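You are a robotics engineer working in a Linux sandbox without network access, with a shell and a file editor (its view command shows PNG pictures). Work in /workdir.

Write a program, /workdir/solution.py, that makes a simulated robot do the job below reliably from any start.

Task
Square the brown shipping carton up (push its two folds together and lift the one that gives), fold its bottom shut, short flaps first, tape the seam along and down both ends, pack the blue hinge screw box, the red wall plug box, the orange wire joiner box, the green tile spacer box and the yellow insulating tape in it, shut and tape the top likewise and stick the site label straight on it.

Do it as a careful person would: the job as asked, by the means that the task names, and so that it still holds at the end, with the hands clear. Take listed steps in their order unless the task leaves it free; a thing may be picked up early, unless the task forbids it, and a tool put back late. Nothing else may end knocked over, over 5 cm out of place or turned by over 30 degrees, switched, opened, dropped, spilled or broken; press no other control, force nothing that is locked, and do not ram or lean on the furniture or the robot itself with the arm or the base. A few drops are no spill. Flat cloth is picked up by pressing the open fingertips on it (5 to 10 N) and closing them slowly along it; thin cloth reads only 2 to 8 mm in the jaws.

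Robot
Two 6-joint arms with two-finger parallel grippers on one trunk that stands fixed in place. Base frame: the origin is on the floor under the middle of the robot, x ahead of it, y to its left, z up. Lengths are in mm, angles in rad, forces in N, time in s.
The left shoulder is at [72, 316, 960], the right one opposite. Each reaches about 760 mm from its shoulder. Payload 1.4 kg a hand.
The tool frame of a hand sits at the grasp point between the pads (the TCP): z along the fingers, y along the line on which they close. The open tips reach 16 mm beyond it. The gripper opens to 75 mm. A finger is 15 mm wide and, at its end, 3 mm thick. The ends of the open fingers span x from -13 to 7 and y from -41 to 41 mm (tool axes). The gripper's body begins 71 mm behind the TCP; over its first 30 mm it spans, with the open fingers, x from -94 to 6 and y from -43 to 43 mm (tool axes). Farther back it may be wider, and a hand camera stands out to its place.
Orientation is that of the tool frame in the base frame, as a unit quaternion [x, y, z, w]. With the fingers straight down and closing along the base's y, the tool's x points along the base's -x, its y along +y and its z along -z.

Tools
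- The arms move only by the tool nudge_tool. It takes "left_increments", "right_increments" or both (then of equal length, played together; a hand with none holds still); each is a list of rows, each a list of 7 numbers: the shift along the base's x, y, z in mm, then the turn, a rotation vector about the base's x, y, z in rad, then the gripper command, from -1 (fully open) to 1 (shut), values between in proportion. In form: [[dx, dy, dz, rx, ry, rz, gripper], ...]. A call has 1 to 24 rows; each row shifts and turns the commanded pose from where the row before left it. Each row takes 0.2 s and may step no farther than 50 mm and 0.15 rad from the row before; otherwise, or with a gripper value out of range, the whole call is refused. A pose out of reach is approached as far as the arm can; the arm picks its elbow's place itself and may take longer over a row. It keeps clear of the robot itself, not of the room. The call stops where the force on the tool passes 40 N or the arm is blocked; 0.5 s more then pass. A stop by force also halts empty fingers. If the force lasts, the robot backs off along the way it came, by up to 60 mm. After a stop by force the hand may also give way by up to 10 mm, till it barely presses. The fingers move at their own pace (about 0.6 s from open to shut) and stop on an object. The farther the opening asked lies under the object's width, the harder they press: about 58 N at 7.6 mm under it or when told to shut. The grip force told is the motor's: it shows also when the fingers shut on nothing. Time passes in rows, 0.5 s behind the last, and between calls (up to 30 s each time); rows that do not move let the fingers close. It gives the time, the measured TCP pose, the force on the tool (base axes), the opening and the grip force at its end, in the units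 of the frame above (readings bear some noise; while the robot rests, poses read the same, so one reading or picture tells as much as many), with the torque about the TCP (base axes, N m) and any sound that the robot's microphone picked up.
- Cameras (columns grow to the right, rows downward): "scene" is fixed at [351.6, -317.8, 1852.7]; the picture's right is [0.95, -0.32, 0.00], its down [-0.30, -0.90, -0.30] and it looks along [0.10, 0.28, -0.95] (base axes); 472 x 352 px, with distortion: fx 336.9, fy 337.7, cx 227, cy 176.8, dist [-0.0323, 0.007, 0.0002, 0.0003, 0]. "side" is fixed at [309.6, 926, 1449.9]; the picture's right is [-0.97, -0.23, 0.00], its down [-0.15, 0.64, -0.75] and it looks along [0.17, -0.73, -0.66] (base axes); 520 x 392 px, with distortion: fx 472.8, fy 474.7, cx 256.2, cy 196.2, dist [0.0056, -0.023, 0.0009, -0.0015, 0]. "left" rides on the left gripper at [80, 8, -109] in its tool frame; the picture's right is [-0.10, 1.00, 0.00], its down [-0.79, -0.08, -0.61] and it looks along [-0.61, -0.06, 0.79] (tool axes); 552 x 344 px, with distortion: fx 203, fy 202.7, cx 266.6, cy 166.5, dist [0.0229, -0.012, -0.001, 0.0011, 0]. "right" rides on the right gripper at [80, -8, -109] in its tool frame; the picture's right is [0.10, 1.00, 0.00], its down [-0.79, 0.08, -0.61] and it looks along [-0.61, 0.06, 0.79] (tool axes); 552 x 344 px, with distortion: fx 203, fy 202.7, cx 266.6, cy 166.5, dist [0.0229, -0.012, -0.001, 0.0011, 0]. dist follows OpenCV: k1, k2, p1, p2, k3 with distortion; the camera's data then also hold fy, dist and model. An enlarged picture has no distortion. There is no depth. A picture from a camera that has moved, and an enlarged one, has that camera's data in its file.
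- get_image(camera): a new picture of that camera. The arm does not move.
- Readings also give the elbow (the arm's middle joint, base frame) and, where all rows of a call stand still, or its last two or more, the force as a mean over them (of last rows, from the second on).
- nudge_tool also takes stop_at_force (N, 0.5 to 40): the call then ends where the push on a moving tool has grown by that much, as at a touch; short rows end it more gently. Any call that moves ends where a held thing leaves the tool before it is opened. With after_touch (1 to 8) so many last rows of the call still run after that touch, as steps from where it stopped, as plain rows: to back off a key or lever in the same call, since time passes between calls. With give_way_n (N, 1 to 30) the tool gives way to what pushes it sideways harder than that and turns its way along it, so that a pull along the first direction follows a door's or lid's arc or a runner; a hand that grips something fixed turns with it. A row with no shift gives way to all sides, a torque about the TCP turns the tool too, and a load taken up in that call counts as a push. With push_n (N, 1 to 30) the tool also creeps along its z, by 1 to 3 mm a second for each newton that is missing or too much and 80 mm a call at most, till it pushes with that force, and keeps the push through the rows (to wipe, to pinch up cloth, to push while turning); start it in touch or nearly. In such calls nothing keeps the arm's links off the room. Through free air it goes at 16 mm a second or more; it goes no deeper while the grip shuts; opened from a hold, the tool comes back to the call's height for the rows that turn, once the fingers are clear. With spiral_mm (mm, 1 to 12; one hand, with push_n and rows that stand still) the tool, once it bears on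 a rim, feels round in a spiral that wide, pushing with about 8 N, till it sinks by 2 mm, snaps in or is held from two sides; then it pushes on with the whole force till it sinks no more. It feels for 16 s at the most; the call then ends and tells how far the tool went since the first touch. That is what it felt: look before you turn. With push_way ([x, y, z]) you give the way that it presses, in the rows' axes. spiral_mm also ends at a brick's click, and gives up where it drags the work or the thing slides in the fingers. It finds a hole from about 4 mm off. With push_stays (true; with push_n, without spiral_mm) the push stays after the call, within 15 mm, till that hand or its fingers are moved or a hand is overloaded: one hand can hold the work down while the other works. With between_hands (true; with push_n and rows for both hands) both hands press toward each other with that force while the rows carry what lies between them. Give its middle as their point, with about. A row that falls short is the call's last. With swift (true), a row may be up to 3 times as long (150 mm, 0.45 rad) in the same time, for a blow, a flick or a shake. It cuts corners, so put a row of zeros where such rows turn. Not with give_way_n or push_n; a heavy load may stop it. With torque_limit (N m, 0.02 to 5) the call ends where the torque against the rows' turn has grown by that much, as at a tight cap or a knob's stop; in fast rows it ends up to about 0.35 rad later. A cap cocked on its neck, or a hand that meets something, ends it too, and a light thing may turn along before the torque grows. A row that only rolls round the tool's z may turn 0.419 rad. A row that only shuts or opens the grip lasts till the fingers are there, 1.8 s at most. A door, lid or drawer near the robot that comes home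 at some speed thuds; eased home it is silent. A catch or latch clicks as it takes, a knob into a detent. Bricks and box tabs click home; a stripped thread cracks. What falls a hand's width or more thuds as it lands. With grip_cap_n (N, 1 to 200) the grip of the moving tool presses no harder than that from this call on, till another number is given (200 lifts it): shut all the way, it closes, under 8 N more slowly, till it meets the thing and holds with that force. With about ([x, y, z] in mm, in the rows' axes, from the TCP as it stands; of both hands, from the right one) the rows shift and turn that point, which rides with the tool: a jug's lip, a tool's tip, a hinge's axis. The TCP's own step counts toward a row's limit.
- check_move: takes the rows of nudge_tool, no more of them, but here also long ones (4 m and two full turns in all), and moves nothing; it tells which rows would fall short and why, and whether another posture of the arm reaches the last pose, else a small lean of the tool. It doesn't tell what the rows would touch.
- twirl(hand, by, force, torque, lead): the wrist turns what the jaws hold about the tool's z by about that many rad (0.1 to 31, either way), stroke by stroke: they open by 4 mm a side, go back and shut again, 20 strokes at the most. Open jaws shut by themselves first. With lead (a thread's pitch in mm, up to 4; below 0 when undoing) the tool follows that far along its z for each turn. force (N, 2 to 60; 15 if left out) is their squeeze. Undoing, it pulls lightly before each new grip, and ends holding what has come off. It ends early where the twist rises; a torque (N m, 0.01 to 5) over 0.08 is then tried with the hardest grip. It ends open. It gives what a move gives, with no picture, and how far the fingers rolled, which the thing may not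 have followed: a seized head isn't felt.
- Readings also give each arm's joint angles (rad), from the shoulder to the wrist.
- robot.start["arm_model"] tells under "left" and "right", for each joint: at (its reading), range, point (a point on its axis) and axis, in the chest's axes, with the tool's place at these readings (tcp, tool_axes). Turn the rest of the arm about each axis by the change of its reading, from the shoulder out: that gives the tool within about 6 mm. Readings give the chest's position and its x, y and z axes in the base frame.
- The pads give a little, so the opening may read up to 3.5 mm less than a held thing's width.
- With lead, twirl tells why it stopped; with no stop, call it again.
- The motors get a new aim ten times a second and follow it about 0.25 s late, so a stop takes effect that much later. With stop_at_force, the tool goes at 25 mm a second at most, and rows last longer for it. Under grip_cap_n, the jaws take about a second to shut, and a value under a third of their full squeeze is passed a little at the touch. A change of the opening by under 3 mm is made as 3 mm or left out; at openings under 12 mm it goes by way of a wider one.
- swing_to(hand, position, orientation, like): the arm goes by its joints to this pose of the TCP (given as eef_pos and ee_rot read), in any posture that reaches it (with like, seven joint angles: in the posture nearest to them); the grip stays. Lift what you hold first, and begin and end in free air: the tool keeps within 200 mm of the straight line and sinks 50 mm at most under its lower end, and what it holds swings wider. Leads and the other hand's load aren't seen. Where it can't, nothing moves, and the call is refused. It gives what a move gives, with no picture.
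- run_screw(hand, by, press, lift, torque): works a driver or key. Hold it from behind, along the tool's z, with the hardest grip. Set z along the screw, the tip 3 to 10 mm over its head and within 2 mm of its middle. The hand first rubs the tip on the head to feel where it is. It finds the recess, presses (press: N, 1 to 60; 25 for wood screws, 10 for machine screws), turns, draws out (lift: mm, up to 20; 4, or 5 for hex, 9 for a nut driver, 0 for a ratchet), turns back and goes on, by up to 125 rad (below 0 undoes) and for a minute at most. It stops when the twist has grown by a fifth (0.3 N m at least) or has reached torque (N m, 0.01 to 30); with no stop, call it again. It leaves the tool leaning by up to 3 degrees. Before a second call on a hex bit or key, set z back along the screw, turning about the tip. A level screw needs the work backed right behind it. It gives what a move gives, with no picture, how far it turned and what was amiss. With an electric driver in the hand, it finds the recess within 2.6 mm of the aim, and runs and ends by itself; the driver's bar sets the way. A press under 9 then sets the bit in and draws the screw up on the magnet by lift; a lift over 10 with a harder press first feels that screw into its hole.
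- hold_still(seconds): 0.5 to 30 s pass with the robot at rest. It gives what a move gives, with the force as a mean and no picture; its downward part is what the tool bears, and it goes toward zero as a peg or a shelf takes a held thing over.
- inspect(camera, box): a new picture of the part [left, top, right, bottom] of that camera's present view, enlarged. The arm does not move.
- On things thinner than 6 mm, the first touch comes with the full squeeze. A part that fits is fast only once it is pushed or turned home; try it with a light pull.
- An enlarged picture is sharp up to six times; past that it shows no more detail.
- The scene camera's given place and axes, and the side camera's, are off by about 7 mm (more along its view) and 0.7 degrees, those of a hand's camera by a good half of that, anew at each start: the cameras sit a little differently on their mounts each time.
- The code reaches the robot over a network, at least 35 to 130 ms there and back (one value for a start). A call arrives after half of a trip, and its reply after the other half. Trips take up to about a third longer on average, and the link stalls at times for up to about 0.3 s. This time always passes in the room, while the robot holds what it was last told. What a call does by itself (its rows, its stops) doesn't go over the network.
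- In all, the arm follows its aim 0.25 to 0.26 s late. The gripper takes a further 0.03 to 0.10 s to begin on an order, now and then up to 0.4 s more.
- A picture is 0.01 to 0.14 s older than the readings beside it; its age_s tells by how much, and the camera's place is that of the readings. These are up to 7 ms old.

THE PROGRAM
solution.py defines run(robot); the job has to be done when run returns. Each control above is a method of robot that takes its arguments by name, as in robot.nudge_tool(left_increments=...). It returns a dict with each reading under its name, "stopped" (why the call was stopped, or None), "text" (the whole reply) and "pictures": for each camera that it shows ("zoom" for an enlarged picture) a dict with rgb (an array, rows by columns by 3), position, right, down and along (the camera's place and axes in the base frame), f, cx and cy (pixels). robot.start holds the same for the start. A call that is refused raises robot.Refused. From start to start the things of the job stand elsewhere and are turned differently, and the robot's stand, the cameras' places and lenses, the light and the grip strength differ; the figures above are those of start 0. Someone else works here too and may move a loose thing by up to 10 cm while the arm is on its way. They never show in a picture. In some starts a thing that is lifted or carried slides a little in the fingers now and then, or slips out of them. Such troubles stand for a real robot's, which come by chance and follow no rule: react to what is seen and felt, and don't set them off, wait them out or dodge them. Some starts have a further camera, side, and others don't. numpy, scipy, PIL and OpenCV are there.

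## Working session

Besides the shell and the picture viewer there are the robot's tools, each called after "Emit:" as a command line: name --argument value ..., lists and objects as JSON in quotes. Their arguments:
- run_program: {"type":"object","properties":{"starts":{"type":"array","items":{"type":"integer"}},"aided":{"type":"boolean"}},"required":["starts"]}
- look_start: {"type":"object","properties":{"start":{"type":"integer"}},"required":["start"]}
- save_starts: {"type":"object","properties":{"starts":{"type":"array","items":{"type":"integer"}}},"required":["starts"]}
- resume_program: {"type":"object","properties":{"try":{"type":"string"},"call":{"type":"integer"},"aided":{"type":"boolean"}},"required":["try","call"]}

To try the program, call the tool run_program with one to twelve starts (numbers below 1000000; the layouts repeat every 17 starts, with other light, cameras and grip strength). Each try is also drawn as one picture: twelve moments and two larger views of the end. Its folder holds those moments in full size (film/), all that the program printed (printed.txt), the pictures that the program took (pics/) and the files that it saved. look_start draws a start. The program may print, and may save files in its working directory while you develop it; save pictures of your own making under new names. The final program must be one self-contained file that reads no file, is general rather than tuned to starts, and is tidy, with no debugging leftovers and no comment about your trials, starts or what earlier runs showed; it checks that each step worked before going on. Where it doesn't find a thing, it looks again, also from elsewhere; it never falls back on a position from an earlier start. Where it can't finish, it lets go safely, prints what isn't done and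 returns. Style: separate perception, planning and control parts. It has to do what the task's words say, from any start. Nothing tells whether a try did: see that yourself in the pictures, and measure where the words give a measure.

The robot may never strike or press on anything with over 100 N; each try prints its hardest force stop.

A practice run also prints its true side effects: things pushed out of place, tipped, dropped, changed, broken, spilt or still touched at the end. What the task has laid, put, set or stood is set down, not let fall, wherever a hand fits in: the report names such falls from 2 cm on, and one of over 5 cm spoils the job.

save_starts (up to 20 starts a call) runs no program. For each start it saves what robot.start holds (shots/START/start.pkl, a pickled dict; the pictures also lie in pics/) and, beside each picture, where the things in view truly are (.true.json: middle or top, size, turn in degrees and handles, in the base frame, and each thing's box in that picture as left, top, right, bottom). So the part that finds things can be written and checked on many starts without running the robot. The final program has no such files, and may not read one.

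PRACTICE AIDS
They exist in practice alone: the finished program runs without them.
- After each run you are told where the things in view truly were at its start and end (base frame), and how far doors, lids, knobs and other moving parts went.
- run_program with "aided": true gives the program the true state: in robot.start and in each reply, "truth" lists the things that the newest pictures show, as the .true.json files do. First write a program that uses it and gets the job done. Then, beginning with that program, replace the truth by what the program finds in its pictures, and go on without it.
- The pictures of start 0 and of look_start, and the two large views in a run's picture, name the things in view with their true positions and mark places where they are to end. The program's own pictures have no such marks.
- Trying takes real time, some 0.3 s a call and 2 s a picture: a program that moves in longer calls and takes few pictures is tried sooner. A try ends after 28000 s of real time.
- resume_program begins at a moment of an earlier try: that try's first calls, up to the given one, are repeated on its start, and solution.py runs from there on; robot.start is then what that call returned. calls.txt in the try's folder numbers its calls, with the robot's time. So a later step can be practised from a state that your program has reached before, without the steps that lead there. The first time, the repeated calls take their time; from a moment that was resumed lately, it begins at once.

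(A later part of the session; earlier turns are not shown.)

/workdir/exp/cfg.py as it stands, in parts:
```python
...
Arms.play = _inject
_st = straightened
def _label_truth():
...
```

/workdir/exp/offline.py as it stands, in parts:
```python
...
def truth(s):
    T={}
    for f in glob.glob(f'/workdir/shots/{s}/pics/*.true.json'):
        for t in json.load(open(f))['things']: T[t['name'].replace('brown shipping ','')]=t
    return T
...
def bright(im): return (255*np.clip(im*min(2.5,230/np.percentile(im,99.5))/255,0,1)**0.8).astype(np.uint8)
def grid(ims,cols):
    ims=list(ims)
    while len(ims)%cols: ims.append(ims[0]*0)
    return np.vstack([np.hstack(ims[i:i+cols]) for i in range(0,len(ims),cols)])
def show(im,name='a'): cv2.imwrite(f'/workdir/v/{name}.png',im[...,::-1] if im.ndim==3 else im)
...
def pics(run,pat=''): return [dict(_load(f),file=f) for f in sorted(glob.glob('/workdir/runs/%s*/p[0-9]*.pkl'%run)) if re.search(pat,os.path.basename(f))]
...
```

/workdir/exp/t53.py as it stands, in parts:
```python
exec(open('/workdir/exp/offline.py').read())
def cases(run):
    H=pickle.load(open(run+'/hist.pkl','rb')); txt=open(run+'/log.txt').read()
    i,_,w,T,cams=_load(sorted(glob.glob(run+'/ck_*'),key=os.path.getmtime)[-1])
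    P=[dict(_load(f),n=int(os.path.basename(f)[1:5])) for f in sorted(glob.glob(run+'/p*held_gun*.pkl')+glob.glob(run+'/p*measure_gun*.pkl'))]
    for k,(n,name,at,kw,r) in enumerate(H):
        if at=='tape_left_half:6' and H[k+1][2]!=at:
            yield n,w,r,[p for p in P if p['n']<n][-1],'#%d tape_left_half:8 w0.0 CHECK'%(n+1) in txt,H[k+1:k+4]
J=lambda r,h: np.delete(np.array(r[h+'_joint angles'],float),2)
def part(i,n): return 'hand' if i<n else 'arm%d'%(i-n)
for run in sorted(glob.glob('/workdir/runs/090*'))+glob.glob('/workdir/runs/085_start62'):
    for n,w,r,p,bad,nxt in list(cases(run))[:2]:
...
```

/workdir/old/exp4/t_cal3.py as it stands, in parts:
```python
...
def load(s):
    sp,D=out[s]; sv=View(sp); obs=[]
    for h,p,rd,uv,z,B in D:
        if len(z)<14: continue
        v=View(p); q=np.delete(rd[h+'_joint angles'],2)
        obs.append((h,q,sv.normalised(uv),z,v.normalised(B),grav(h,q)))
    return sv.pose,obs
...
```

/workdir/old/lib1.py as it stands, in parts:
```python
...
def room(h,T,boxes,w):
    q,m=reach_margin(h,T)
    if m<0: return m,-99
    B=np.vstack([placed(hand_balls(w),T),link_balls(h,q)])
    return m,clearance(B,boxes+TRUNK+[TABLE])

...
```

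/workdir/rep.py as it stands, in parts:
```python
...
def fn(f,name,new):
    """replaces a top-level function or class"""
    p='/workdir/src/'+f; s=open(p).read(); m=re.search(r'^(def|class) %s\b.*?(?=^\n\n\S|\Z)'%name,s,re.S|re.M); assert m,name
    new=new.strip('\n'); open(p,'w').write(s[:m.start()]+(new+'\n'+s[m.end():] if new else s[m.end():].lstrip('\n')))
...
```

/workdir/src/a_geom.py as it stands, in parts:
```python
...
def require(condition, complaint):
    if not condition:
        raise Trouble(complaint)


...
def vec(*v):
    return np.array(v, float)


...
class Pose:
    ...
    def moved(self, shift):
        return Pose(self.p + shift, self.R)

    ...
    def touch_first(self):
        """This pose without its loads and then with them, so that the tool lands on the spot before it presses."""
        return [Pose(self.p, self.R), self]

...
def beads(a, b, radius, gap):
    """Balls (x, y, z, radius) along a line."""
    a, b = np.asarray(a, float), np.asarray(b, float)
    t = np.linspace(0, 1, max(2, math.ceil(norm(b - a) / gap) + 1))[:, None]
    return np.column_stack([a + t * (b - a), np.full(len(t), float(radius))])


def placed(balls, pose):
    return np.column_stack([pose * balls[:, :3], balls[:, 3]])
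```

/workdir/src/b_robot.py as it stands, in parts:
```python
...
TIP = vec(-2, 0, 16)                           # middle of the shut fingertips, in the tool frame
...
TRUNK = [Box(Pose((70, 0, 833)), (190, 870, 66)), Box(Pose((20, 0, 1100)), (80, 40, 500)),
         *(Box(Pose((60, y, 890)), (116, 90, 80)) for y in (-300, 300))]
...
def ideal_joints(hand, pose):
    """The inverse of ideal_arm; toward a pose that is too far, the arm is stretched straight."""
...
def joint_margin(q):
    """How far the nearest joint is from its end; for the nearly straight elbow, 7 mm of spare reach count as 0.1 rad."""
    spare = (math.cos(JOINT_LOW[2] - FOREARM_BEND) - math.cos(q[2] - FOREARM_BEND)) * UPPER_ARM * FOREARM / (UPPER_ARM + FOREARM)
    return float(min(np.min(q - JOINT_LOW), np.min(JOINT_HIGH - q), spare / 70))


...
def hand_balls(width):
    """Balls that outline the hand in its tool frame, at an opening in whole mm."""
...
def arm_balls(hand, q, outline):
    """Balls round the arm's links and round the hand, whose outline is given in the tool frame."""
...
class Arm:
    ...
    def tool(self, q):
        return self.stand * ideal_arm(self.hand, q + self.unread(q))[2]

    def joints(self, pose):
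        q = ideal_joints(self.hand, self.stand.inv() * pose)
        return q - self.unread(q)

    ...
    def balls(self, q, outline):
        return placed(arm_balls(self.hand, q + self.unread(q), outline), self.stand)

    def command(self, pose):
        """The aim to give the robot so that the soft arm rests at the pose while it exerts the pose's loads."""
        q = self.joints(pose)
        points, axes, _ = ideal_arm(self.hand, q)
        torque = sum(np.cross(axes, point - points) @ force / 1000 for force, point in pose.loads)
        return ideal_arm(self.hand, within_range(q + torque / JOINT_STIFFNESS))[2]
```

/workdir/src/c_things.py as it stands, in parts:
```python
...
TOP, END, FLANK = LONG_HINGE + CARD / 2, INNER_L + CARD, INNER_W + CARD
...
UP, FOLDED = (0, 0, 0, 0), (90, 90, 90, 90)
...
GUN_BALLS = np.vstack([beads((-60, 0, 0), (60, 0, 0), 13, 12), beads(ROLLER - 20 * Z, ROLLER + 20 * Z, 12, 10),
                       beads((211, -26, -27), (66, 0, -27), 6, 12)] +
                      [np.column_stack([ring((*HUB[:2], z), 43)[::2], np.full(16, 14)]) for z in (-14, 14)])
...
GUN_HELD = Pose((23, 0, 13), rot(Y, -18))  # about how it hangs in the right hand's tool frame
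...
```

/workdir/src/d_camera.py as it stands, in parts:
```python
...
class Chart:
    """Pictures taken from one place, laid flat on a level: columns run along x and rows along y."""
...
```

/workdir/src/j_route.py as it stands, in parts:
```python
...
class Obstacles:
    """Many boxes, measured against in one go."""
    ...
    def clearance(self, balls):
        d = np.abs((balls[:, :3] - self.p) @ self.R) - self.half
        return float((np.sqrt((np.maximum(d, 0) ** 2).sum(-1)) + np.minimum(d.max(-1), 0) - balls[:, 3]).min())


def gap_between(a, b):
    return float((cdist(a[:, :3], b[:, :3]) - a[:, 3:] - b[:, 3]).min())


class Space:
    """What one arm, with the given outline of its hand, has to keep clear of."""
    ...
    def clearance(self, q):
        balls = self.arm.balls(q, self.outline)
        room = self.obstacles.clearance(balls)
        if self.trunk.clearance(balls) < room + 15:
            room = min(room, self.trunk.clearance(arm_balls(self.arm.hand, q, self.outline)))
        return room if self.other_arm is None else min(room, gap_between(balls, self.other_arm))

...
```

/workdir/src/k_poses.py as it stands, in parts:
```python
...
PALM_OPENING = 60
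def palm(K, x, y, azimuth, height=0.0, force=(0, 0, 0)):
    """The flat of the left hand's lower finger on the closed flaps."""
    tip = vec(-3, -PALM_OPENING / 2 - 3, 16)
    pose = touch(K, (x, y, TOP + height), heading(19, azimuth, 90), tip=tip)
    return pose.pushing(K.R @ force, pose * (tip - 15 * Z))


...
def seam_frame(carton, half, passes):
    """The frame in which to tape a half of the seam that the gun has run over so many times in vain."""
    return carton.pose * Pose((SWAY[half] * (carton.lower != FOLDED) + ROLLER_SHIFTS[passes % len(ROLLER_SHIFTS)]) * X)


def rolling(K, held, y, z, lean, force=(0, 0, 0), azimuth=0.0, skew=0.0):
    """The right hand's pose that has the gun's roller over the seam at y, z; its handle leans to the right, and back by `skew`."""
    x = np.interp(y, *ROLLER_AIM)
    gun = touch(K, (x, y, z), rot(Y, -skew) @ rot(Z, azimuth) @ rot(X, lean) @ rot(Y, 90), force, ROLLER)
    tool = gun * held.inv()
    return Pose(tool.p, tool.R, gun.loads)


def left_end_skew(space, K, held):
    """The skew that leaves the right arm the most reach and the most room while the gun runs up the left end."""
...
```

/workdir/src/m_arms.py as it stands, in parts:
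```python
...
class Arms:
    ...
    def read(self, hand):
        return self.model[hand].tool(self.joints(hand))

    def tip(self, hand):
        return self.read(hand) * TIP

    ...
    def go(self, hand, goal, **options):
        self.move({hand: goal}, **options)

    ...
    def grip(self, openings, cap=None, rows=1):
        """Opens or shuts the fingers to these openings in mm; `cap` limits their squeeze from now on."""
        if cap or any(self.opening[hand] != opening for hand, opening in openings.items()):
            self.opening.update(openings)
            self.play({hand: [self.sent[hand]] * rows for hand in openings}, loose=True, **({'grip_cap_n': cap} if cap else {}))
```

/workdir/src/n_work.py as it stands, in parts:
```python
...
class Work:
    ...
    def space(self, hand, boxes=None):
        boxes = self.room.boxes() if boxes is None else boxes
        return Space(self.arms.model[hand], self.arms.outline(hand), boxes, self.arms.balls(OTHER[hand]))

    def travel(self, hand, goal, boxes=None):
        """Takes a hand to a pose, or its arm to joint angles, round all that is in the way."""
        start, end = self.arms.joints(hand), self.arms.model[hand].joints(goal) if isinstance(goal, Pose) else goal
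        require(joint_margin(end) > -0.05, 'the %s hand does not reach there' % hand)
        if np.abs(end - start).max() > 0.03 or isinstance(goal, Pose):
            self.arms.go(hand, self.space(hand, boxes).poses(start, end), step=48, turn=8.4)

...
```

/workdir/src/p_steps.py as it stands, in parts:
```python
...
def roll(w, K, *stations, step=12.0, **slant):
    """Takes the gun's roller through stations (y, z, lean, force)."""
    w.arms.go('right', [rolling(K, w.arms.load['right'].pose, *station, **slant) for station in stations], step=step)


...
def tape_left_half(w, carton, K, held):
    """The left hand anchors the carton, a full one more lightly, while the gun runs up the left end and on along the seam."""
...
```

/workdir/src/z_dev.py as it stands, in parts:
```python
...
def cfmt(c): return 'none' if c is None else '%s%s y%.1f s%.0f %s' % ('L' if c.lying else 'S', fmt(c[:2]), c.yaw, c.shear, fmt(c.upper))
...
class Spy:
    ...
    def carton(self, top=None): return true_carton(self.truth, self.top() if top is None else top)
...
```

```bash
cd /workdir && cat > exp/t54.py <<'E'
src=open('/workdir/exp/t53.py').read(); exec(src[:src.index('for run in')])
print([len(beads(*l)) for l in [((0,0,0),(185,0,0),46,45)]])
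for run in ['/workdir/runs/090_start74','/workdir/runs/090_start69','/workdir/runs/090_start68']:
  for n,w,r,p,bad,nxt in list(cases(run))[:(1 if '74' in run else 2)]:
    M=w.arms.model; room=p['room']; c=room.carton; held=GUN_HELD; out=np.vstack([hand_balls(22),placed(GUN_BALLS,held)]); ol=hand_balls(59); K=seam_frame(c,'left',0)
    print(run[-7:],cfmt(c),'measured-planned left',(M['left'].tool(J(r,'left')).p-palm(c.pose,-66,0,-25).p))
    for (px,py,az) in ((-66,0,-25),(-66,0,-18),(-66,0,-32),(-66,-15,-25),(-66,15,-25)):
      pl=palm(c.pose,px,py,az); ql=M['left'].joints(pl); qc=ideal_joints('left',M['left'].command(palm(c.pose,px,py,az,0,vec(0,3.5,-20))))
      L=arm_balls('left',ql,ol); Lt=M['left'].balls(ql,ol); s=''
      for skew in (range(1,18,3) if c.lower!=FOLDED else range(-9,9,3)):
        Q=[M['right'].joints(rolling(K,held,END+y,TOP+z,3,azimuth=5,skew=skew)) for y,z in ((35,-46),(12,-16))]
        s+=' | %d: n%.0f t%.0f m%.0f'%(skew,min(gap_between(arm_balls('right',q,hand_balls(22)),L) for q in Q),min(gap_between(M['right'].balls(q,out),Lt) for q in Q),100*min(map(joint_margin,Q)))
      print('  ',px,py,az,'trunk %.0f cmd %.0f'%(Obstacles(TRUNK).clearance(L),Obstacles(TRUNK).clearance(arm_balls('left',qc,ol))),s)
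E
OMP_NUM_THREADS=1 python3 exp/t54.py
```

```text
[6]
start74 S(442 -5) y-0.9 s-1 (90 90 90 90) measured-planned left [ -5.9   3.6 -11.4]
   -66 0 -25 trunk 62 cmd 40  | 1: n19 t15 m-18 | 4: n29 t29 m-3 | 7: n13 t21 m21 | 10: n-5 t3 m33 | 13: n-22 t-15 m29 | 16: n-37 t-33 m25
   -66 0 -18 trunk 62 cmd 49  | 1: n7 t2 m-18 | 4: n21 t19 m-3 | 7: n4 t14 m21 | 10: n-14 t-6 m33 | 13: n-33 t-25 m29 | 16: n-50 t-43 m25
   -66 0 -32 trunk 63 cmd 32  | 1: n30 t26 m-18 | 4: n32 t37 m-3 | 7: n20 t28 m21 | 10: n4 t11 m33 | 13: n-16 t-5 m29 | 16: n-35 t-22 m25
   -66 -15 -25 trunk 62 cmd 41  | 1: n10 t6 m-18 | 4: n22 t23 m-3 | 7: n5 t15 m21 | 10: n-13 t-4 m33 | 13: n-31 t-23 m29 | 16: n-47 t-40 m25
   -66 15 -25 trunk 63 cmd 38  | 1: n27 t23 m-18 | 4: n36 t34 m-3 | 7: n20 t28 m21 | 10: n3 t11 m33 | 13: n-14 t-5 m29 | 16: n-33 t-24 m25
start69 S(441 -28) y0.5 s-2 (90 90 90 90) measured-planned left [-3.9  0.4 -7.1]
   -66 0 -25 trunk 61 cmd 47  | 1: n38 t45 m13 | 4: n22 t37 m34 | 7: n8 t19 m42 | 10: n-9 t2 m37 | 13: n-27 t-14 m32 | 16: n-46 t-31 m28
   -66 0 -18 trunk 60 cmd 56  | 1: n30 t44 m13 | 4: n14 t29 m34 | 7: n-2 t11 m42 | 10: n-18 t-7 m37 | 13: n-35 t-25 m32 | 16: n-49 t-42 m28
   -66 0 -32 trunk 62 cmd 39  | 1: n40 t47 m13 | 4: n27 t37 m34 | 7: n13 t27 m42 | 10: n-5 t10 m37 | 13: n-25 t-9 m32 | 16: n-44 t-27 m28
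   -66 -15 -25 trunk 60 cmd 49  | 1: n32 t47 m13 | 4: n15 t30 m34 | 7: n-1 t13 m42 | 10: n-16 t-5 m37 | 13: n-32 t-23 m32 | 16: n-48 t-39 m28
   -66 15 -25 trunk 62 cmd 45  | 1: n43 t42 m13 | 4: n30 t36 m34 | 7: n15 t26 m42 | 10: n-4 t10 m37 | 13: n-24 t-7 m32 | 16: n-43 t-26 m28
start69 S(434 -12) y1.6 s1 (90 90 90 90) measured-planned left [-3.2 -0.  -3.6]
   -66 0 -25 trunk 45 cmd -8  | -9: n23 t42 m4 | -6: n10 t31 m23 | -3: n-3 t16 m42 | 0: n-19 t2 m53 | 3: n-36 t-14 m48 | 6: n-51 t-30 m43
   -66 0 -18 trunk 46 cmd -7  | -9: n20 t40 m4 | -6: n10 t28 m23 | -3: n-5 t15 m42 | 0: n-20 t0 m53 | 3: n-36 t-14 m48 | 6: n-52 t-30 m43
   -66 0 -32 trunk 42 cmd -7  | -9: n23 t43 m4 | -6: n9 t31 m23 | -3: n-4 t17 m42 | 0: n-21 t1 m53 | 3: n-37 t-15 m48 | 6: n-49 t-29 m43
   -66 -15 -25 trunk 46 cmd -8  | -9: n19 t39 m4 | -6: n8 t27 m23 | -3: n-6 t14 m42 | 0: n-20 t-1 m53 | 3: n-38 t-15 m48 | 6: n-54 t-31 m43
   -66 15 -25 trunk 45 cmd -8  | -9: n26 t45 m4 | -6: n13 t34 m23 | -3: n-0 t19 m42 | 0: n-18 t5 m53 | 3: n-34 t-12 m48 | 6: n-47 t-27 m43
start68 S(439 -17) y-0.1 s-3 (90 90 90 90) measured-planned left [-0.5 -0.6 -5.8]
   -66 0 -25 trunk 62 cmd 38  | 1: n7 t9 m-18 | 4: n44 t33 m12 | 7: n26 t15 m34 | 10: n8 t-2 m43 | 13: n-8 t-19 m38 | 16: n-26 t-35 m34
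   -66 0 -18 trunk 61 cmd 47  | 1: n-4 t-1 m-18 | 4: n36 t25 m12 | 7: n18 t7 m34 | 10: n-1 t-12 m43 | 13: n-19 t-30 m38 | 16: n-37 t-46 m34
   -66 0 -32 trunk 62 cmd 30  | 1: n22 t23 m-18 | 4: n44 t39 m12 | 7: n34 t23 m34 | 10: n17 t7 m43 | 13: n2 t-9 m38 | 16: n-17 t-27 m34
   -66 -15 -25 trunk 61 cmd 39  | 1: n-1 t2 m-18 | 4: n37 t26 m12 | 7: n20 t9 m34 | 10: n1 t-10 m43 | 13: n-17 t-28 m38 | 16: n-34 t-43 m34
   -66 15 -25 trunk 62 cmd 37  | 1: n17 t18 m-18 | 4: n45 t36 m12 | 7: n33 t23 m34 | 10: n17 t6 m43 | 13: n1 t-9 m38 | 16: n-17 t-25 m34
start68 S(436 -17) y1.3 s1 (90 90 90 90) measured-planned left [-2.8 -0.5 -3.2]
   -66 0 -25 trunk 43 cmd -14  | -9: n34 t33 m-18 | -6: n33 t23 m14 | -3: n21 t10 m34 | 0: n6 t-4 m54 | 3: n-8 t-18 m56 | 6: n-24 t-34 m51
   -66 0 -18 trunk 43 cmd -13  | -9: n22 t23 m-18 | -6: n31 t20 m14 | -3: n20 t9 m34 | 0: n5 t-6 m54 | 3: n-9 t-20 m56 | 6: n-24 t-35 m51
   -66 0 -32 trunk 42 cmd -13  | -9: n44 t34 m-18 | -6: n35 t24 m14 | -3: n21 t10 m34 | 0: n7 t-4 m54 | 3: n-9 t-20 m56 | 6: n-23 t-34 m51
   -66 -15 -25 trunk 44 cmd -14  | -9: n25 t26 m-18 | -6: n30 t19 m14 | -3: n19 t8 m34 | 0: n4 t-7 m54 | 3: n-10 t-21 m56 | 6: n-25 t-36 m51
   -66 15 -25 trunk 43 cmd -14  | -9: n45 t36 m-18 | -6: n37 t26 m14 | -3: n23 t13 m34 | 0: n9 t-1 m54 | 3: n-6 t-16 m56 | 6: n-21 t-32 m51
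```

```bash
cd /workdir && grep -n "^== \|!!\|INJECT\|GUN\|CARRY\|PUSH\|thud\|stopped\|GAVE\|CHECK" runs/090_start67/log.txt | sed 's/ | S.*//' | cut -c1-150 | awk '/== 10/{on=1} on' | grep -v "== 1[1-9]\|== 2[0-4]" | head -70; sed -n 293,420p src/p_steps.py
```

```text
143:== 10 taping the bottom (resume at 276, t=382)
146:   GUN seen (458 -364 769) 2 r0 true (451 -361 769) yaw 2.0 tilt 0 fresh
156:#302 carton:4 R(572 -465 1031) e(112 58 67) F(3 -1 0) w0.0 stopped in row 9 (right hand): the held thing left the tool; the commanded pose is now 
166:   GUN seen (505 -410 847) 27 r0 true (499 -413 843) yaw 28.0 tilt 30 fresh
170:   CARRY (18 0 4) 62.0 roll 0 -> (457 -343 769) 2 0
188:   GUN seen (459 -343 769) 3 r0 true (452 -341 769) yaw 3.0 tilt 0 fresh
191:   !! step failed: the move was stopped: stopped in row 9 (right hand): the held thing left the tool; the commanded pose is now the measured one
196:== 10 taping the bottom (resume at 378, t=471)
198:   GUN seen (461 -343 769) 3 r0 true (452 -341 769) yaw 3.0 tilt 0 fresh
252:   GUN seen (459 -348 769) 2 r0 true (450 -348 769) yaw 2.0 tilt 0 fresh
429:== 25 taping the top (resume at 821, t=1045)
432:   GUN seen (458 -351 769) 2 r0 true (450 -348 769) yaw 2.0 tilt 0 fresh
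465:#893 tape_left_half:8 R(701 -181 1035) e(242 -348 -19) F(-0 -1 1) w0.0 stopped in row 12 (right hand): the held thing left the tool; the commanded
477:   !! TROUBLE at viewpoint:16 the right hand has no place to look from
479:   GUN seen (692 -143 765) 111 r90 true (692 -147 758) yaw 112.0 tilt 90 old
491:   !! TROUBLE at viewpoint:16 the right hand has no place to look from
493:   GUN seen (693 -142 761) 111 r90 true (692 -147 758) yaw 112.0 tilt 90 old
506:   GUN seen (693 -144 763) 111 r90 true (692 -147 758) yaw 112.0 tilt 90 old
517:   !! TROUBLE at viewpoint:16 the right hand has no place to look from
519:   GUN seen (693 -143 761) 111 r90 true (692 -147 758) yaw 112.0 tilt 90 fresh
531:   GUN seen (694 -144 761) 111 r90 true (692 -147 758) yaw 112.0 tilt 90 old
542:   !! TROUBLE at viewpoint:16 the right hand has no place to look from
544:   GUN seen (693 -143 761) 111 r90 true (692 -147 758) yaw 112.0 tilt 90 old
555:   !! TROUBLE at viewpoint:16 the right hand has no place to look from
557:   GUN seen (692 -142 762) 111 r90 true (692 -147 758) yaw 112.0 tilt 90 old
568:   !! TROUBLE at viewpoint:16 the right hand has no place to look from
570:   GUN seen (694 -144 761) 111 r90 true (692 -147 758) yaw 112.0 tilt 90 fresh
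582:   GUN seen (693 -145 763) 111 r90 true (692 -147 758) yaw 112.0 tilt 90 fresh
593:   !! TROUBLE at viewpoint:16 the right hand has no place to look from
595:   GUN seen (693 -142 761) 111 r90 true (692 -147 758) yaw 112.0 tilt 90 fresh
606:   !! TROUBLE at viewpoint:16 the right hand has no place to look from
608:   GUN seen (693 -142 761) 111 r90 true (692 -147 758) yaw 112.0 tilt 90 fresh
619:   !! TROUBLE at viewpoint:16 the right hand has no place to look from
621:   GUN seen (693 -144 763) 111 r90 true (692 -147 758) yaw 112.0 tilt 90 fresh
634:   !! TROUBLE at viewpoint:16 the right hand has no place to look from
636:   GUN seen (693 -144 763) 111 r90 true (692 -147 758) yaw 112.0 tilt 90 fresh
644:   !! step failed: the move was stopped: stopped in row 12 (right hand): the held thing left the tool; the commanded pose is now the measured one
652:== 25 taping the top (resume at 1320, t=1522)
659:   !! TROUBLE at viewpoint:16 the right hand has no place to look from
661:   GUN seen (693 -143 762) 111 r90 true (692 -147 758) yaw 112.0 tilt 90 old
672:   !! TROUBLE at viewpoint:16 the right hand has no place to look from
674:   GUN seen (693 -143 762) 111 r90 true (692 -147 758) yaw 112.0 tilt 90 fresh
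686:   GUN seen (693 -145 764) 111 r90 true (692 -147 758) yaw 112.0 tilt 90 fresh
697:   !! TROUBLE at viewpoint:16 the right hand has no place to look from
699:   GUN seen (694 -143 760) 114 r90 true (692 -147 758) yaw 112.0 tilt 90 fresh
710:   !! TROUBLE at viewpoint:16 the right hand has no place to look from
712:   GUN seen (693 -143 764) 111 r90 true (692 -147 758) yaw 112.0 tilt 90 fresh
723:   !! TROUBLE at viewpoint:16 the right hand has no place to look from
725:   GUN seen (693 -144 762) 111 r90 true (692 -147 758) yaw 112.0 tilt 90 fresh
737:   GUN seen (693 -142 762) 111 r90 true (692 -147 758) yaw 112.0 tilt 90 old
748:   !! TROUBLE at viewpoint:16 the right hand has no place to look from
750:   GUN seen (694 -143 762) 112 r90 true (692 -147 758) yaw 112.0 tilt 90 fresh
762:   GUN seen (693 -143 762) 111 r90 true (692 -147 758) yaw 112.0 tilt 90 old
774:   !! TROUBLE at viewpoint:16 the right hand has no place to look from
776:   GUN seen (693 -143 761) 111 r90 true (692 -147 758) yaw 112.0 tilt 90 fresh
787:   !! TROUBLE at viewpoint:16 the right hand has no place to look from
789:   GUN seen (693 -143 762) 111 r90 true (692 -147 758) yaw 112.0 tilt 90 fresh
802:   GUN seen (693 -145 764) 111 r90 true (692 -147 758) yaw 112.0 tilt 90 fresh
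813:   !! TROUBLE at viewpoint:16 the right hand has no place to look from
815:   GUN seen (693 -143 761) 111 r90 true (692 -147 758) yaw 112.0 tilt 90 fresh
816:   !! step failed: there is no way to move the tape gun from where it lies
817:GAVE UP there is no way to move the tape gun from where it lies
def measure_gun(w):
    """Shows the gun to the scene camera, to see whether it has slid in the hand."""
    for turn in (0, 20):
        w.travel('right', GUN_SHOWN.turned(rot(X, -turn), GUN_SHOWN.p))
        held = w.eyes.held_gun()
        if held:
            return note_gun_held(w, held)
    return w.arms.load['right'].pose


def survey_gun(w):
    """Finds a gun that may lie anyhow and on anything: from above if the scene camera has it in sight, and from several sides."""
    room, eyes, charts = w.room, w.eyes, []
    room.gun = room.gun_zone = None
    rough = w.search('right', find_gun, TABLE_Z, area=GUN_AREA)
    require(rough, 'the tape gun is not to be found')
    middle = rough * (90 * X)
    floor = (room.carton.pose * (TOP * Z))[2] if room.carton.covers(middle) else TABLE_Z
    zone = level_pose(*middle[:2], floor + 85, rough.yaw)
    points = zone * np.vstack([lattice(280, 70) + z * Z for z in (-30, 20)])
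    if in_sight(eyes.scene.p, points, room.boxes(), eyes.hidden()).mean() > 0.7:
        charts.append(eyes.chart('scene', middle, 230, zone.p[2] - 35))
    room.gun_zone = Box(zone, (330, 160, 170))
    for side in (zone.R[:, 1], -zone.R[:, 1], -X, 0 * X):
        with contextlib.suppress(Trouble):
            if len(charts) < 3:
                w.face('right', points, unit(Z + 0.6 * side))
                charts.append(eyes.chart('right', middle, 330, zone.p[2] - 35))
    gun, misfit = find_leaning_gun(charts) if len(charts) > 1 else NOT_SEEN
    require(misfit < 2 * WELL_SEEN, 'the tape gun is not to be made out')
    flat = level_pose(*gun.p[:2], GUN_Z, gun.yaw)
    room.gun, room.gun_zone = flat if norm(flat.p - gun.p) < 12 and flat.angle_to(gun) < 12 else gun, None


def sight_gun(w):
    """Looks at the gun from over its handle; if it does not lie on its plate where it should, from all round."""
    w.arms.grip({'right': 75})
    for surveys in range(3):
        aimed = w.room.gun
        hover = aimed and gun_grip(aimed).moved(120 * Z)
        if aimed and aimed.R[2, 2] > 0.999 and abs(aimed.yaw) < 30 and w.space('right').ease(hover, 20) > 15:
            w.travel('right', hover)
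            gun, misfit = find_gun(w.eyes.chart('right', aimed * (60 * X), 260))
            if misfit < 2 * WELL_SEEN and norm(gun.p - aimed.p) < 20 and gun.angle_to(aimed) < 10:
                w.room.gun = gun
                return gun
        elif surveys:
            return aimed
        survey_gun(w)
    return w.room.gun


def grip_handle(w, grip, opening, force):
    arms, way = w.arms, grip.R[:, 2]
    arms.grip({'right': opening})
    arms.go('right', grip.backed(38), step=20)
    arms.settle('right', grip.backed(38))
    arms.shift('right', 38 * way, step=10)
    require((grip.p - arms.read('right').p) @ way < 10, "the fingers do not get down round the tape gun's handle")
    arms.settle('right', grip, 2.0)
    arms.grip({'right': 0}, cap=force, rows=4)
    require(abs(arms.width('right') - across_handle(w.room.gun)) < 6.5, "the tape gun's handle is not between the fingers")


def carry_gun(w, grip, opening, held, release, lying):
    """Carries the gun in a firm grip, lets the table bear it, and draws the fingers off its handle."""
    arms, across = w.arms, across_handle(w.room.gun)
    arms.grip({'right': opening})
    w.travel('right', grip.backed(45))
    w.failed_holds.append(held.inv())
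    grip_handle(w, grip, opening, 200)
    w.failed_holds.clear()
    lain, _ = w.room.gun, note_gun_held(w, held)
    try:
        arms.go('right', grip.moved(45 * Z), step=12)
        w.travel('right', release.moved(45 * Z))
    except Trouble:
        require(arms.width('right') > 10, 'the tape gun slid out of the fingers')
        release, lying = grip, lain
    arms.go('right', [release.moved(45 * Z), release], step=10)
    arms.load['right'], w.room.gun = None, lying
    arms.go('right', release, loose=True)
    arms.grip({'right': across + 14}, rows=3)
    arms.go('right', [release.backed(45), release.backed(45).moved(40 * Z)], step=15, loose=True)


def push_gun(w, start, end, lying):
    w.arms.grip({'right': 0})
    w.travel('right', start.backed(45))
    w.room.gun = lying
    w.arms.go('right', [start, end, end.moved(12 * unit(start.p - end.p)), end.backed(45)], step=12)


def move_gun(w):
    """Brings the gun nearer to lying in its place: one on the wrong side is rolled a quarter turn, one hemmed in is got clear."""
    carton, arm = w.carton(), w.arms.model['right']
    plan = plan_carrying_gun(arm, w.room, w.gun_home, w.arms.balls('left'), w.failed_holds)
    if plan:
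        carry_gun(w, *plan)
    elif carton.y < SITE[1] + 100 and Obstacles(carton.boxes()).clearance(placed(GUN_BALLS, w.room.gun)) < 40:
        put_on_site(w, SITE + (0, 130))
    else:
        push_gun(w, *plan_pushing_gun(arm, w.room, w.gun_home, w.arms.balls('left')))


def gun_ready(w):
    """Whether the gun lies on its plate, in its place, with room for the fingers beside its handle."""
    gun = sight_gun(w)
    w.gun_home = w.gun_home or gun_place(w.room, gun)
    return norm(gun * HUB - w.gun_home * HUB) < 50 and gun.angle_to(w.gun_home) < 15 and room_beside_handle(w.room, gun, 32) > 3


TIDYING_GUN = Step('laying the tape gun in its place', move_gun, gun_ready, tries=12)


def take_gun(w):
    """Takes the gun lightly by the end of its handle and lifts it till it hangs; then grips it hard."""
    w.carry_out(PLACING)
    w.carry_out(TIDYING_GUN)
    require(norm(SITE - w.room.carton[:2]) < 40, 'the carton is off its place')
    gun = w.room.gun
    grip_handle(w, gun_grip(gun), opening_for_gun(w.room, gun), HOISTING_SQUEEZE)
    w.room.gun = None
    w.arms.go('right', hoisting_gun(gun), step=14, turn=5)
    w.arms.grip({'right': 0}, cap=200, rows=3)
    note_gun_held(w, GUN_HELD)
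    w.arms.shift('right', 40 * Z)
```

```bash
cd /workdir && rm -f v/a.png && cat > exp/t55.py <<'E'
exec(open('/workdir/exp/offline.py').read())
ims=[]
for d in pics('090','straightened'):
    v=d['view']; tip=d['tools']['right']*TIP
    ch=Chart([v],tip[:2]-(55,45),tip[:2]+(55,65),tip[2],step=0.5); im=bright(ch.rgb)[::-1,::-1].transpose(1,0,2).copy()
    cv2.putText(im,d['file'].split('/')[-2][-2:],(4,18),0,0.6,(255,0,0),2); ims.append(im)
show(grid(ims,5))
E
python3 exp/t55.py; python3 - <<'E'
exec(open('/workdir/exp/offline.py').read())
print(truth(0)['label feeder'], truth(0)['site label'])
E
```

```text
Traceback (most recent call last):
  File "<stdin>", line 2, in <module>
KeyError: 'label feeder'
```

View /workdir/v/a.png

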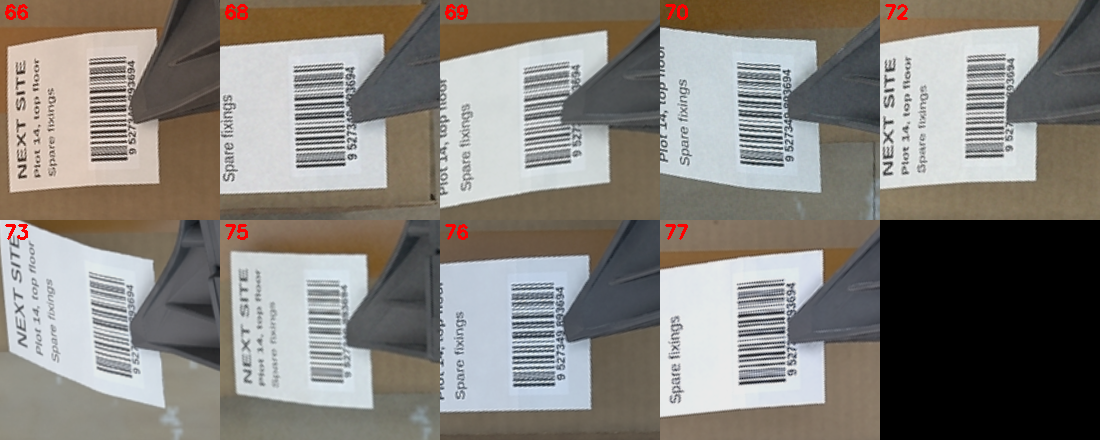

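```bash
cd /workdir && grep -H "right hand): the held thing left" runs/07[0-9]*/log.txt runs/08[0-5]*/log.txt runs/090*/log.txt | grep -v "stick_label\|square_up\|stand_up\|carry_by" | sed 's/.log.txt:/ /; s/runs.//; s/ e(.*stopped in/ /; s/(right hand.*//' | cut -c1-90 | grep -v "^08[35].* tape_left_half:[0-9]* XX" | column -c 200 | head -40
cat > exp/t56.py <<'E'
exec(open('/workdir/exp/offline.py').read())
for run in sorted(glob.glob('/workdir/runs/090*')):
    H=pickle.load(open(run+'/hist.pkl','rb')); s=''
    for k,(n,name,at,kw,r) in enumerate(H):
        if at in('tape_left_half:8','tape_right_half:9') and 'right_increments' in kw and H[k-1][2]!=at:
            P=np.array(H[k-1][4]['right_eef_pos'])+np.cumsum(np.array(kw['right_increments'])[:,:3],0)
            s+=' %s x%.0f-%.0f z%.0f'%(at[5],P[:,0].min(),P[:,0].max(),P[:,2].max())
    print(run[-7:],s[:130])
E
python3 exp/t56.py
```

```text
start66  r x439-522 z1195 l x455-662 z1161 r x441-520 z1116 l x478-670 z1099
start67  r x437-526 z1191 l x459-692 z1161 r x435-523 z1106 l x445-691 z1090
start68  r x450-540 z1189 l x425-691 z1165 r x452-520 z1102 l x455-688 z1087
start69  r x430-521 z1217 l x397-680 z1186 r x429-515 z1140 l x438-693 z1112
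start70  r x433-510 z1208 l x440-654 z1173 r x436-514 z1127 l x468-662 z1107
start71  r x447-542 z1195 l x467-675 z1168 r x440-520 z1113 l x478-685 z1086 l x481-687 z1085
start72  r x442-527 z1186 l x406-688 z1159 r x441-522 z1105 l x444-694 z1077
start73  r x443-534 z1190 l x445-684 z1174 r x445-510 z1103 l x473-678 z1091 l x468-686 z1081
start74  r x452-528 z1197 l x483-692 z1142 l x483-694 z1143
start75  r x435-525 z1208 l x397-683 z1180 r x442-527 z1124 l x454-688 z1105
start76  r x431-538 z1205 l x412-695 z1175 r x434-521 z1119 l x446-685 z1092
start77  r x451-544 z1196 l x392-689 z1165 r x450-529 z1117 l x475-694 z1097bash: column: command not found
```

```bash
cd /workdir && grep -H "right hand): the held thing left" runs/07[0-9]*/log.txt runs/08[0-5]*/log.txt runs/090*/log.txt | grep -v "stick_label\|square_up\|stand_up\|carry_by" | sed 's/.log.txt:/ /; s/runs.//; s/ e(.*stopped in/ /; s/(right hand.*//; s/_start/_/' | cut -c1-70 | paste - - | head -30; cat exp/g13.py | head -30 | cut -c1-220; sed -n '/^GUN_/p' src/c_things.py src/k_poses.py | cut -c1-200
```

```text
072_3 #330 put_gun_back:9 R(479 -417 907)  row 15 	074_15 #78 take_gun:5 R(482 -374 910)  row 16 
075_15 #82 take_gun:5 R(485 -376 914)  row 16 	075_16 #178 take_gun:5 R(436 -363 808)  row 5 
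075_3 #126 take_gun:5 R(632 -402 1034)  row 10 	076_16 #583 carton:4 R(539 -386 1147)  row 5 
076_4 #836 put_gun_back:9 R(539 -253 925)  row 18 	076_5 #326 tape_left_half:18 R(491 -402 1159)  row 8 
076_9 #408 tape_right_half:12 R(438 -365 1064)  row 13 	078_26 #745 take_gun:7 R(473 -335 875)  row 11 
078_30 #754 measure_gun:2 R(451 -512 986)  row 12 	081_34 #241 take_gun:7 R(586 -307 1012)  row 5 
081_35 #716 take_gun:7 R(409 -351 853)  row 9 	081_35 #749 carton:4 R(491 -402 1158)  row 5 
081_35 #917 carry_gun:13 R(392 -332 820)  row 3 	081_35    !! step failed: the move was stopped: stopped in row 5 
081_41 #1201 take_gun:7 R(407 -372 842)  row 8 	083_41 #841 take_gun:8 R(412 -388 836)  row 8 
084_37 #250 take_gun:8 R(438 -425 823)  row 7 	084_39 #783 measure_gun:3 R(496 -460 1042)  row 8 
084_39    !! step failed: the move was stopped: stopped in row 8 	084_47 #291 measure_gun:3 R(451 -512 984)  row 12 
084_47    !! step failed: the move was stopped: stopped in row 12 	084_47 #397 take_gun:8 R(443 -378 1012)  row 7 
084_50 #916 carry_gun:13 R(450 -331 826)  row 3 	085_54 #326 tape_right_half:15 R(470 -344 1215)  row 11 
085_54    !! step failed: the move was stopped: stopped in row 11 	085_54 #1074 carton:4 R(595 -450 1058)  row 5 
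085_54    !! step failed: the move was stopped: stopped in row 5 	085_54 #1232 put_gun_back:4 R(618 -388 1095)  row 12 
085_54 #2101 carry_gun:11 R(485 -399 873)  row 10 	085_55 #880 recover:10 L(289 519 1076)  row 1 
085_57 #1007 carry_gun:10 R(508 -396 801)  row 5 	085_57 #1130 carry_gun:19 R(390 -374 839)  row 5 
085_58 #830 measure_gun:3 R(463 -521 977)  row 10 	085_59 #804 put_gun_back:8 R(350 -395 828)  row 8 
085_60 #643 take_gun:8 R(475 -337 881)  row 12 	085_60 #814 tape_left_half:8 R(680 -293 1022)  row 8 
085_60    !! step failed: the move was stopped: stopped in row 8 	085_64 #731 put_gun_back:8 R(256 -396 795)  row 10 
090_67 #302 carton:4 R(572 -465 1031)  row 9 	090_67    !! step failed: the move was stopped: stopped in row 9 
090_67 #893 tape_left_half:8 R(701 -181 1035)  row 12 	090_67    !! step failed: the move was stopped: stopped in row 12 
090_71    !! step failed: the move was stopped: stopped in row 10 	090_73 #847 take_gun:8 R(365 -401 925)  row 18 
def _gun_truth(tag):
    t = SPY.truth['red tape gun']; log('   GUN', tag, fmt(t['handles'][0]), 'yaw', t['yaw'], 'tilt', t['tilt'], 'fresh' if t['n'] >= SPY.n - 1 else 'old')
_cg, _pg, _sg = carry_gun, push_gun, sight_gun
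def carry_gun(w, grip, opening, held, release, lying):
    log('   CARRY', fmt(w.room.gun.inv() * grip.p), opening, 'roll', roll_of(w.room.gun), '->', fmt(lying.p), round(lying.yaw), roll_of(lying)); _cg(w, grip, opening, held, release, lying)
def push_gun(w, a, b, lying):
    log('   PUSH ->', fmt(lying.p)); _pg(w, a, b, lying)
def sight_gun(w):
    g = _sg(w); _gun_truth('seen %s %d r%d true' % (fmt(g.p), g.yaw, roll_of(g))); return g

_play = Arms.play; _INJ = {}
def _inject(self, aims, loose=False, **k):
    w = SPY.w
    if 'right' in aims and self.load['right'] and self.load['right'].weight > 3 and self.width('right') < 27 and INJECT(w) and not _INJ.get('done'):
        rng = np.random.default_rng(int(abs(w.room.feeder.p[0]) * 1000))
        _INJ['rows'] = _INJ.get('rows', 0) + len(aims['right'][:24]); over = _INJ['rows'] - rng.integers(10, 260)
        if over > 0:
            _INJ['done'] = True; n = max(1, len(aims['right'][:24]) - over)
            _play(self, {h: p[:n] for h, p in aims.items()}, loose, **k); self.opening['right'] = 27
            try: _play(self, {h: (p[n:n + 2] or p[-1:]) for h, p in aims.items()}, True)
            finally: log('   INJECTED SLIP'); self.grip({'right': 0}, rows=3); SPY.snap('dropped', 'scene', at=vec(500, -200, 780), size=900); _gun_truth('dropped'); self.goal.update({h: self.read(h) for h in HANDS})
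            raise Trouble('injected slip')
    return _play(self, aims, loose, **k)
Arms.play = _inject
GUN_Z, GUN_WEIGHT, GUN_RED = 769.0, 3.9, (-8, 7, 100)
GUN_PARTS = ((RED, np.vstack([corners(vec(*HANDLE) - cut) for cut in ((0, 6, 10), (6, 0, 10), (6, 8, 2))])),  # handle
GUN_HULL = np.vstack([points for _, points in GUN_PARTS] + [prism(ring(ROLLER, 14)[::4], -24, 24), prism(ring(HUB, 10)[::4], 27)])
GUN_BALLS = np.vstack([beads((-60, 0, 0), (60, 0, 0), 13, 12), beads(ROLLER - 20 * Z, ROLLER + 20 * Z, 12, 10),
GUN_RESTS = ((0, 0), (90, 6.7), (180, 3.7), (-90, 21), (-90, -47))  # the rolls and slopes at which it rests on a table
GUN_HELD = Pose((23, 0, 13), rot(Y, -18))  # about how it hangs in the right hand's tool frame
GUN_GRIP = vec(-29, 0, 7)  # where on its handle the gun is taken
GUN_SWING = ((0, 90), (4, 90), (11, 88), (19, 80), (26, 70), (33, 55), (39, 36), (45, 19), (52, 9), (60, 2), (69, -3))
GUN_SHOWN = Pose((450, -500, 960), rot(X, 80) @ rot(Y, 90)) * GUN_HELD.inv()  # the hand that holds it low, beside the carton and in sight
```

```bash
cd /workdir && cat rep.py && cat > /tmp/e.py <<'E'
from rep import *
fn('p_steps.py','tape_left_half','''def tape_left_half(w, carton, K, held):
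    """The left hand anchors the carton, a full one more lightly, while the gun runs up the left end and on along the seam."""
    arms, press, down = w.arms, 16 if w.room.packed else 20, -7.3 * Z
    anchor = functools.partial(palm, carton.pose, -66, 12, -28)
    require(carton.upper == FOLDED, 'the tape does not hold the flaps down')
    arms.grip({'left': PALM_OPENING})
    w.travel('left', anchor(30))
    arms.go('left', anchor(0, -press * Z).touch_first(), step=12)
    skew = left_end_skew(w.space('right', []), arms.joints('left'), K, held)
    w.travel('right', rolling(K, held, -190, TOP + 60, 25))
    roll(w, K, (15, TOP + 50, 25), (112, TOP + 45, 25), step=25, azimuth=8)
    roll(w, K, (END + 30, TOP + 35, 18), (END + 32, TOP - 16, 8), (END + 32, TOP - 46, 3), step=18, azimuth=5, skew=skew)
    arms.go('left', anchor(0, vec(0, 3.5, -press)))
    roll(w, K, (END + 12, TOP - 48, 3), (END + 12, TOP - 48, 3, -6.5 * Y), azimuth=5, skew=skew)
    roll(w, K, (END + 12, TOP - 16, 3, -6.5 * Y), step=8, azimuth=5, skew=skew)
    roll(w, K, (END + 20, TOP - 16, 8), (END + 18, TOP + 22, 18), azimuth=8, skew=skew)
    roll(w, K, (112, TOP + 22, 25), azimuth=8)
    roll(w, K, (112, TOP + 12, 25), (112, TOP + 12, 25, down), azimuth=8)
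    roll(w, K, (15, TOP + 12, 25, down), azimuth=8)
    roll(w, K, (15, TOP + 45, 25), (-190, TOP + 60, 25), step=25)
    arms.go('left', [anchor(0, -3 * Z), anchor(40)], step=20)
''')
fn('k_poses.py','left_end_skew','''def left_end_skew(space, left_joints, K, held):
    """The skew that leaves the right arm the most reach and room, also by the robot's own reckoning, while the gun runs up the left end."""
    left_arm = arm_balls('left', left_joints, hand_balls(PALM_OPENING))

    def ease(y, z, skew):
        q = space.arm.joints(rolling(K, held, END + y, TOP + z, 3, azimuth=5, skew=skew))
        return min(space.clearance(q), gap_between(arm_balls('right', q, hand_balls(22)), left_arm) - 6, 150 * joint_margin(q))

    return max(range(-12, 18), key=lambda skew: min(ease(32, -46, skew), ease(12, -16, skew)))
''')
E
python3 /tmp/e.py; grep -n "^import\|^from" src/a_geom.py; grep -n "^PALM_OPENING" src/*
cat > exp/t57.py <<'E'
src=open('/workdir/exp/t53.py').read(); exec(src[:src.index('for run in')])
for run in sorted(glob.glob('/workdir/runs/090*'))[::2]+['/workdir/runs/085_start62','/workdir/runs/090_start69','/workdir/runs/090_start75']:
  for n,w,r,p,bad,nxt in list(cases(run))[:(1 if run[-2:] in('74','62') else 2)]:
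    M=w.arms.model; room=p['room']; c=room.carton; held=GUN_HELD; out=np.vstack([hand_balls(22),placed(GUN_BALLS,held)]); ol=hand_balls(59); K=seam_frame(c,'left',0)
    d=M['left'].tool(J(r,'left')).p-palm(c.pose,-66,0,-25).p
    ql=M['left'].joints(palm(c.pose,-66,12,-28).moved(d)); L=arm_balls('left',ql,ol); Lt=M['left'].balls(ql,ol)
    skew=left_end_skew(Space(M['right'],out,[],Lt),ql,K,held); s=''
    for (y,z,l,az,sk) in ((-190,60,25,0,0),(15,50,25,8,0),(112,45,25,8,0),(END+30,35,18,5,skew),(END+32,-16,8,5,skew),(END+32,-46,3,5,skew),(END+12,-16,3,5,skew),(END+18,22,18,8,skew),(112,12,25,8,0),(15,12,25,8,0),(15,45,25,0,0)):
        q=M['right'].joints(rolling(K,held,y,TOP+z,l,azimuth=az,skew=sk))
        s+='|%3.0f%3.0f%3.0f'%(min(99,gap_between(arm_balls('right',q,hand_balls(22)),L)),min(99,gap_between(M['right'].balls(q,out),Lt)),100*joint_margin(q))
    print(run[-2:],'%3d'%skew,s)
E
OMP_NUM_THREADS=1 python3 exp/t57.py
```

```text
"""helpers for editing the sources"""
import re
def sub(f,a,b,n=1):
    p='/workdir/src/'+f; s=open(p).read(); assert s.count(a)>=1,('missing',a); assert n==0 or s.count(a)==n,('count',s.count(a),a); open(p,'w').write(s.replace(a,b))
def fn(f,name,new):
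    """replaces a top-level function or class"""
    p='/workdir/src/'+f; s=open(p).read(); m=re.search(r'^(def|class) %s\b.*?(?=^\n\n\S|\Z)'%name,s,re.S|re.M); assert m,name
    new=new.strip('\n'); open(p,'w').write(s[:m.start()]+(new+'\n'+s[m.end():] if new else s[m.end():].lstrip('\n')))
def meth(f,name,new):
    p='/workdir/src/'+f; s=open(p).read(); ms=list(re.finditer(r'^    def %s\(.*?(?=^\n    def |^\n    @|^\n\n\S|\Z)'%name,s,re.S|re.M)); assert len(ms)==1,name; m=ms[0]
    new=new.strip('\n'); open(p,'w').write(s[:m.start()]+(new+'\n'+s[m.end():] if new else s[m.end()+1:]))
6:import collections
7:import contextlib
8:import copy
9:import functools
10:import itertools
11:import math
12:import re
14:import cv2
15:import numpy as np
16:from scipy.optimize import least_squares, minimize
17:from scipy.spatial.distance import cdist
18:from scipy.spatial.transform import Rotation
src/k_poses.py:172:PALM_OPENING = 60
66   5 | 99 99 92| 99 21101| 84 82 80| 60 65 53| 40 47 38| 37 37 32| 39 45 27| 61 57 74| 58 57 97| 88 20117| 98 22 96
66  -6 | 99 99106| 99 25118| 80 80 99| 79 86 52| 47 45 29| 28 28 19| 40 39 18| 82 89 77| 59 57 99| 86 24102| 96 24100
68   6 | 99 99 91| 99 17 99| 83 80 71| 66 58 53| 45 38 38| 39 31 32| 43 36 27| 51 51 76| 60 55 96| 91 17115| 99 18 97
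68  -6 | 99 99109| 99 24121| 87 83103| 90 83 48| 55 45 26| 38 27 17| 49 38 16| 96 87 73| 65 59103| 90 24105| 99 24104
70   5 | 99 99 97| 99 22105| 93 86 79| 73 68 51| 52 48 34| 48 39 28| 51 47 23| 70 61 75| 68 61 97| 96 23118| 99 23 97
70  -7 | 99 99105| 99 22116| 86 81102| 87 84 50| 52 46 28| 32 28 18| 46 40 17| 91 88 76| 66 57101| 92 21101| 99 22102
72   6 | 99 99 90| 99 19 99| 78 82 69| 59 67 46| 37 48 28| 32 41 21| 35 46 17| 45 51 73| 51 57 95| 90 20115| 98 19 96
72  -4 | 99 99105| 99 22120| 78 81 99| 70 82 56| 42 43 30| 24 26 19| 36 37 19| 75 85 81| 52 57 99| 91 23104| 98 22 98
74   6 | 99 99 93| 99 22 99| 83 87 66| 61 69 43| 37 49 25| 30 39 17| 35 47 13| 52 55 65| 58 62 89| 93 23109| 99 22 88
76   6 | 99 99 93| 99 21103| 87 85 76| 61 68 52| 39 49 34| 36 39 26| 37 47 22| 59 55 68| 60 61 92| 91 22112| 99 22 90
76  -6 | 99 99105| 99 25118| 79 81 98| 76 86 50| 42 47 27| 22 30 16| 35 41 16| 79 90 75| 59 58 97| 87 25103| 97 24 97
62   6 | 99 99 96| 99 21 99| 91 89 66| 64 65 42| 45 45 24| 30 38 17| 43 43 13| 66 58 66| 67 64 90| 93 21110| 99 21 88
69   2 | 99 99 99| 99 20108| 86 83 87| 66 78 44| 43 56 31| 40 47 27| 41 54 20| 70 70 70| 59 59 96| 87 20119| 99 21 97
69  -8 | 99 99104| 99 24115| 73 83 94| 80 92 46| 41 60 23| 21 42 13| 34 54 12| 82 96 71| 61 59 94| 87 24100| 99 24 95
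75   4 | 99 99 94| 99 22103| 86 84 81| 59 74 45| 35 53 29| 31 42 22| 33 51 17| 62 60 70| 58 59 91| 89 24112| 99 23 91
75  -8 | 99 99105| 99 23115| 73 79 96| 74 93 46| 43 62 24| 21 44 14| 36 56 13| 78 96 72| 55 56 95| 83 23100| 95 21 96
```

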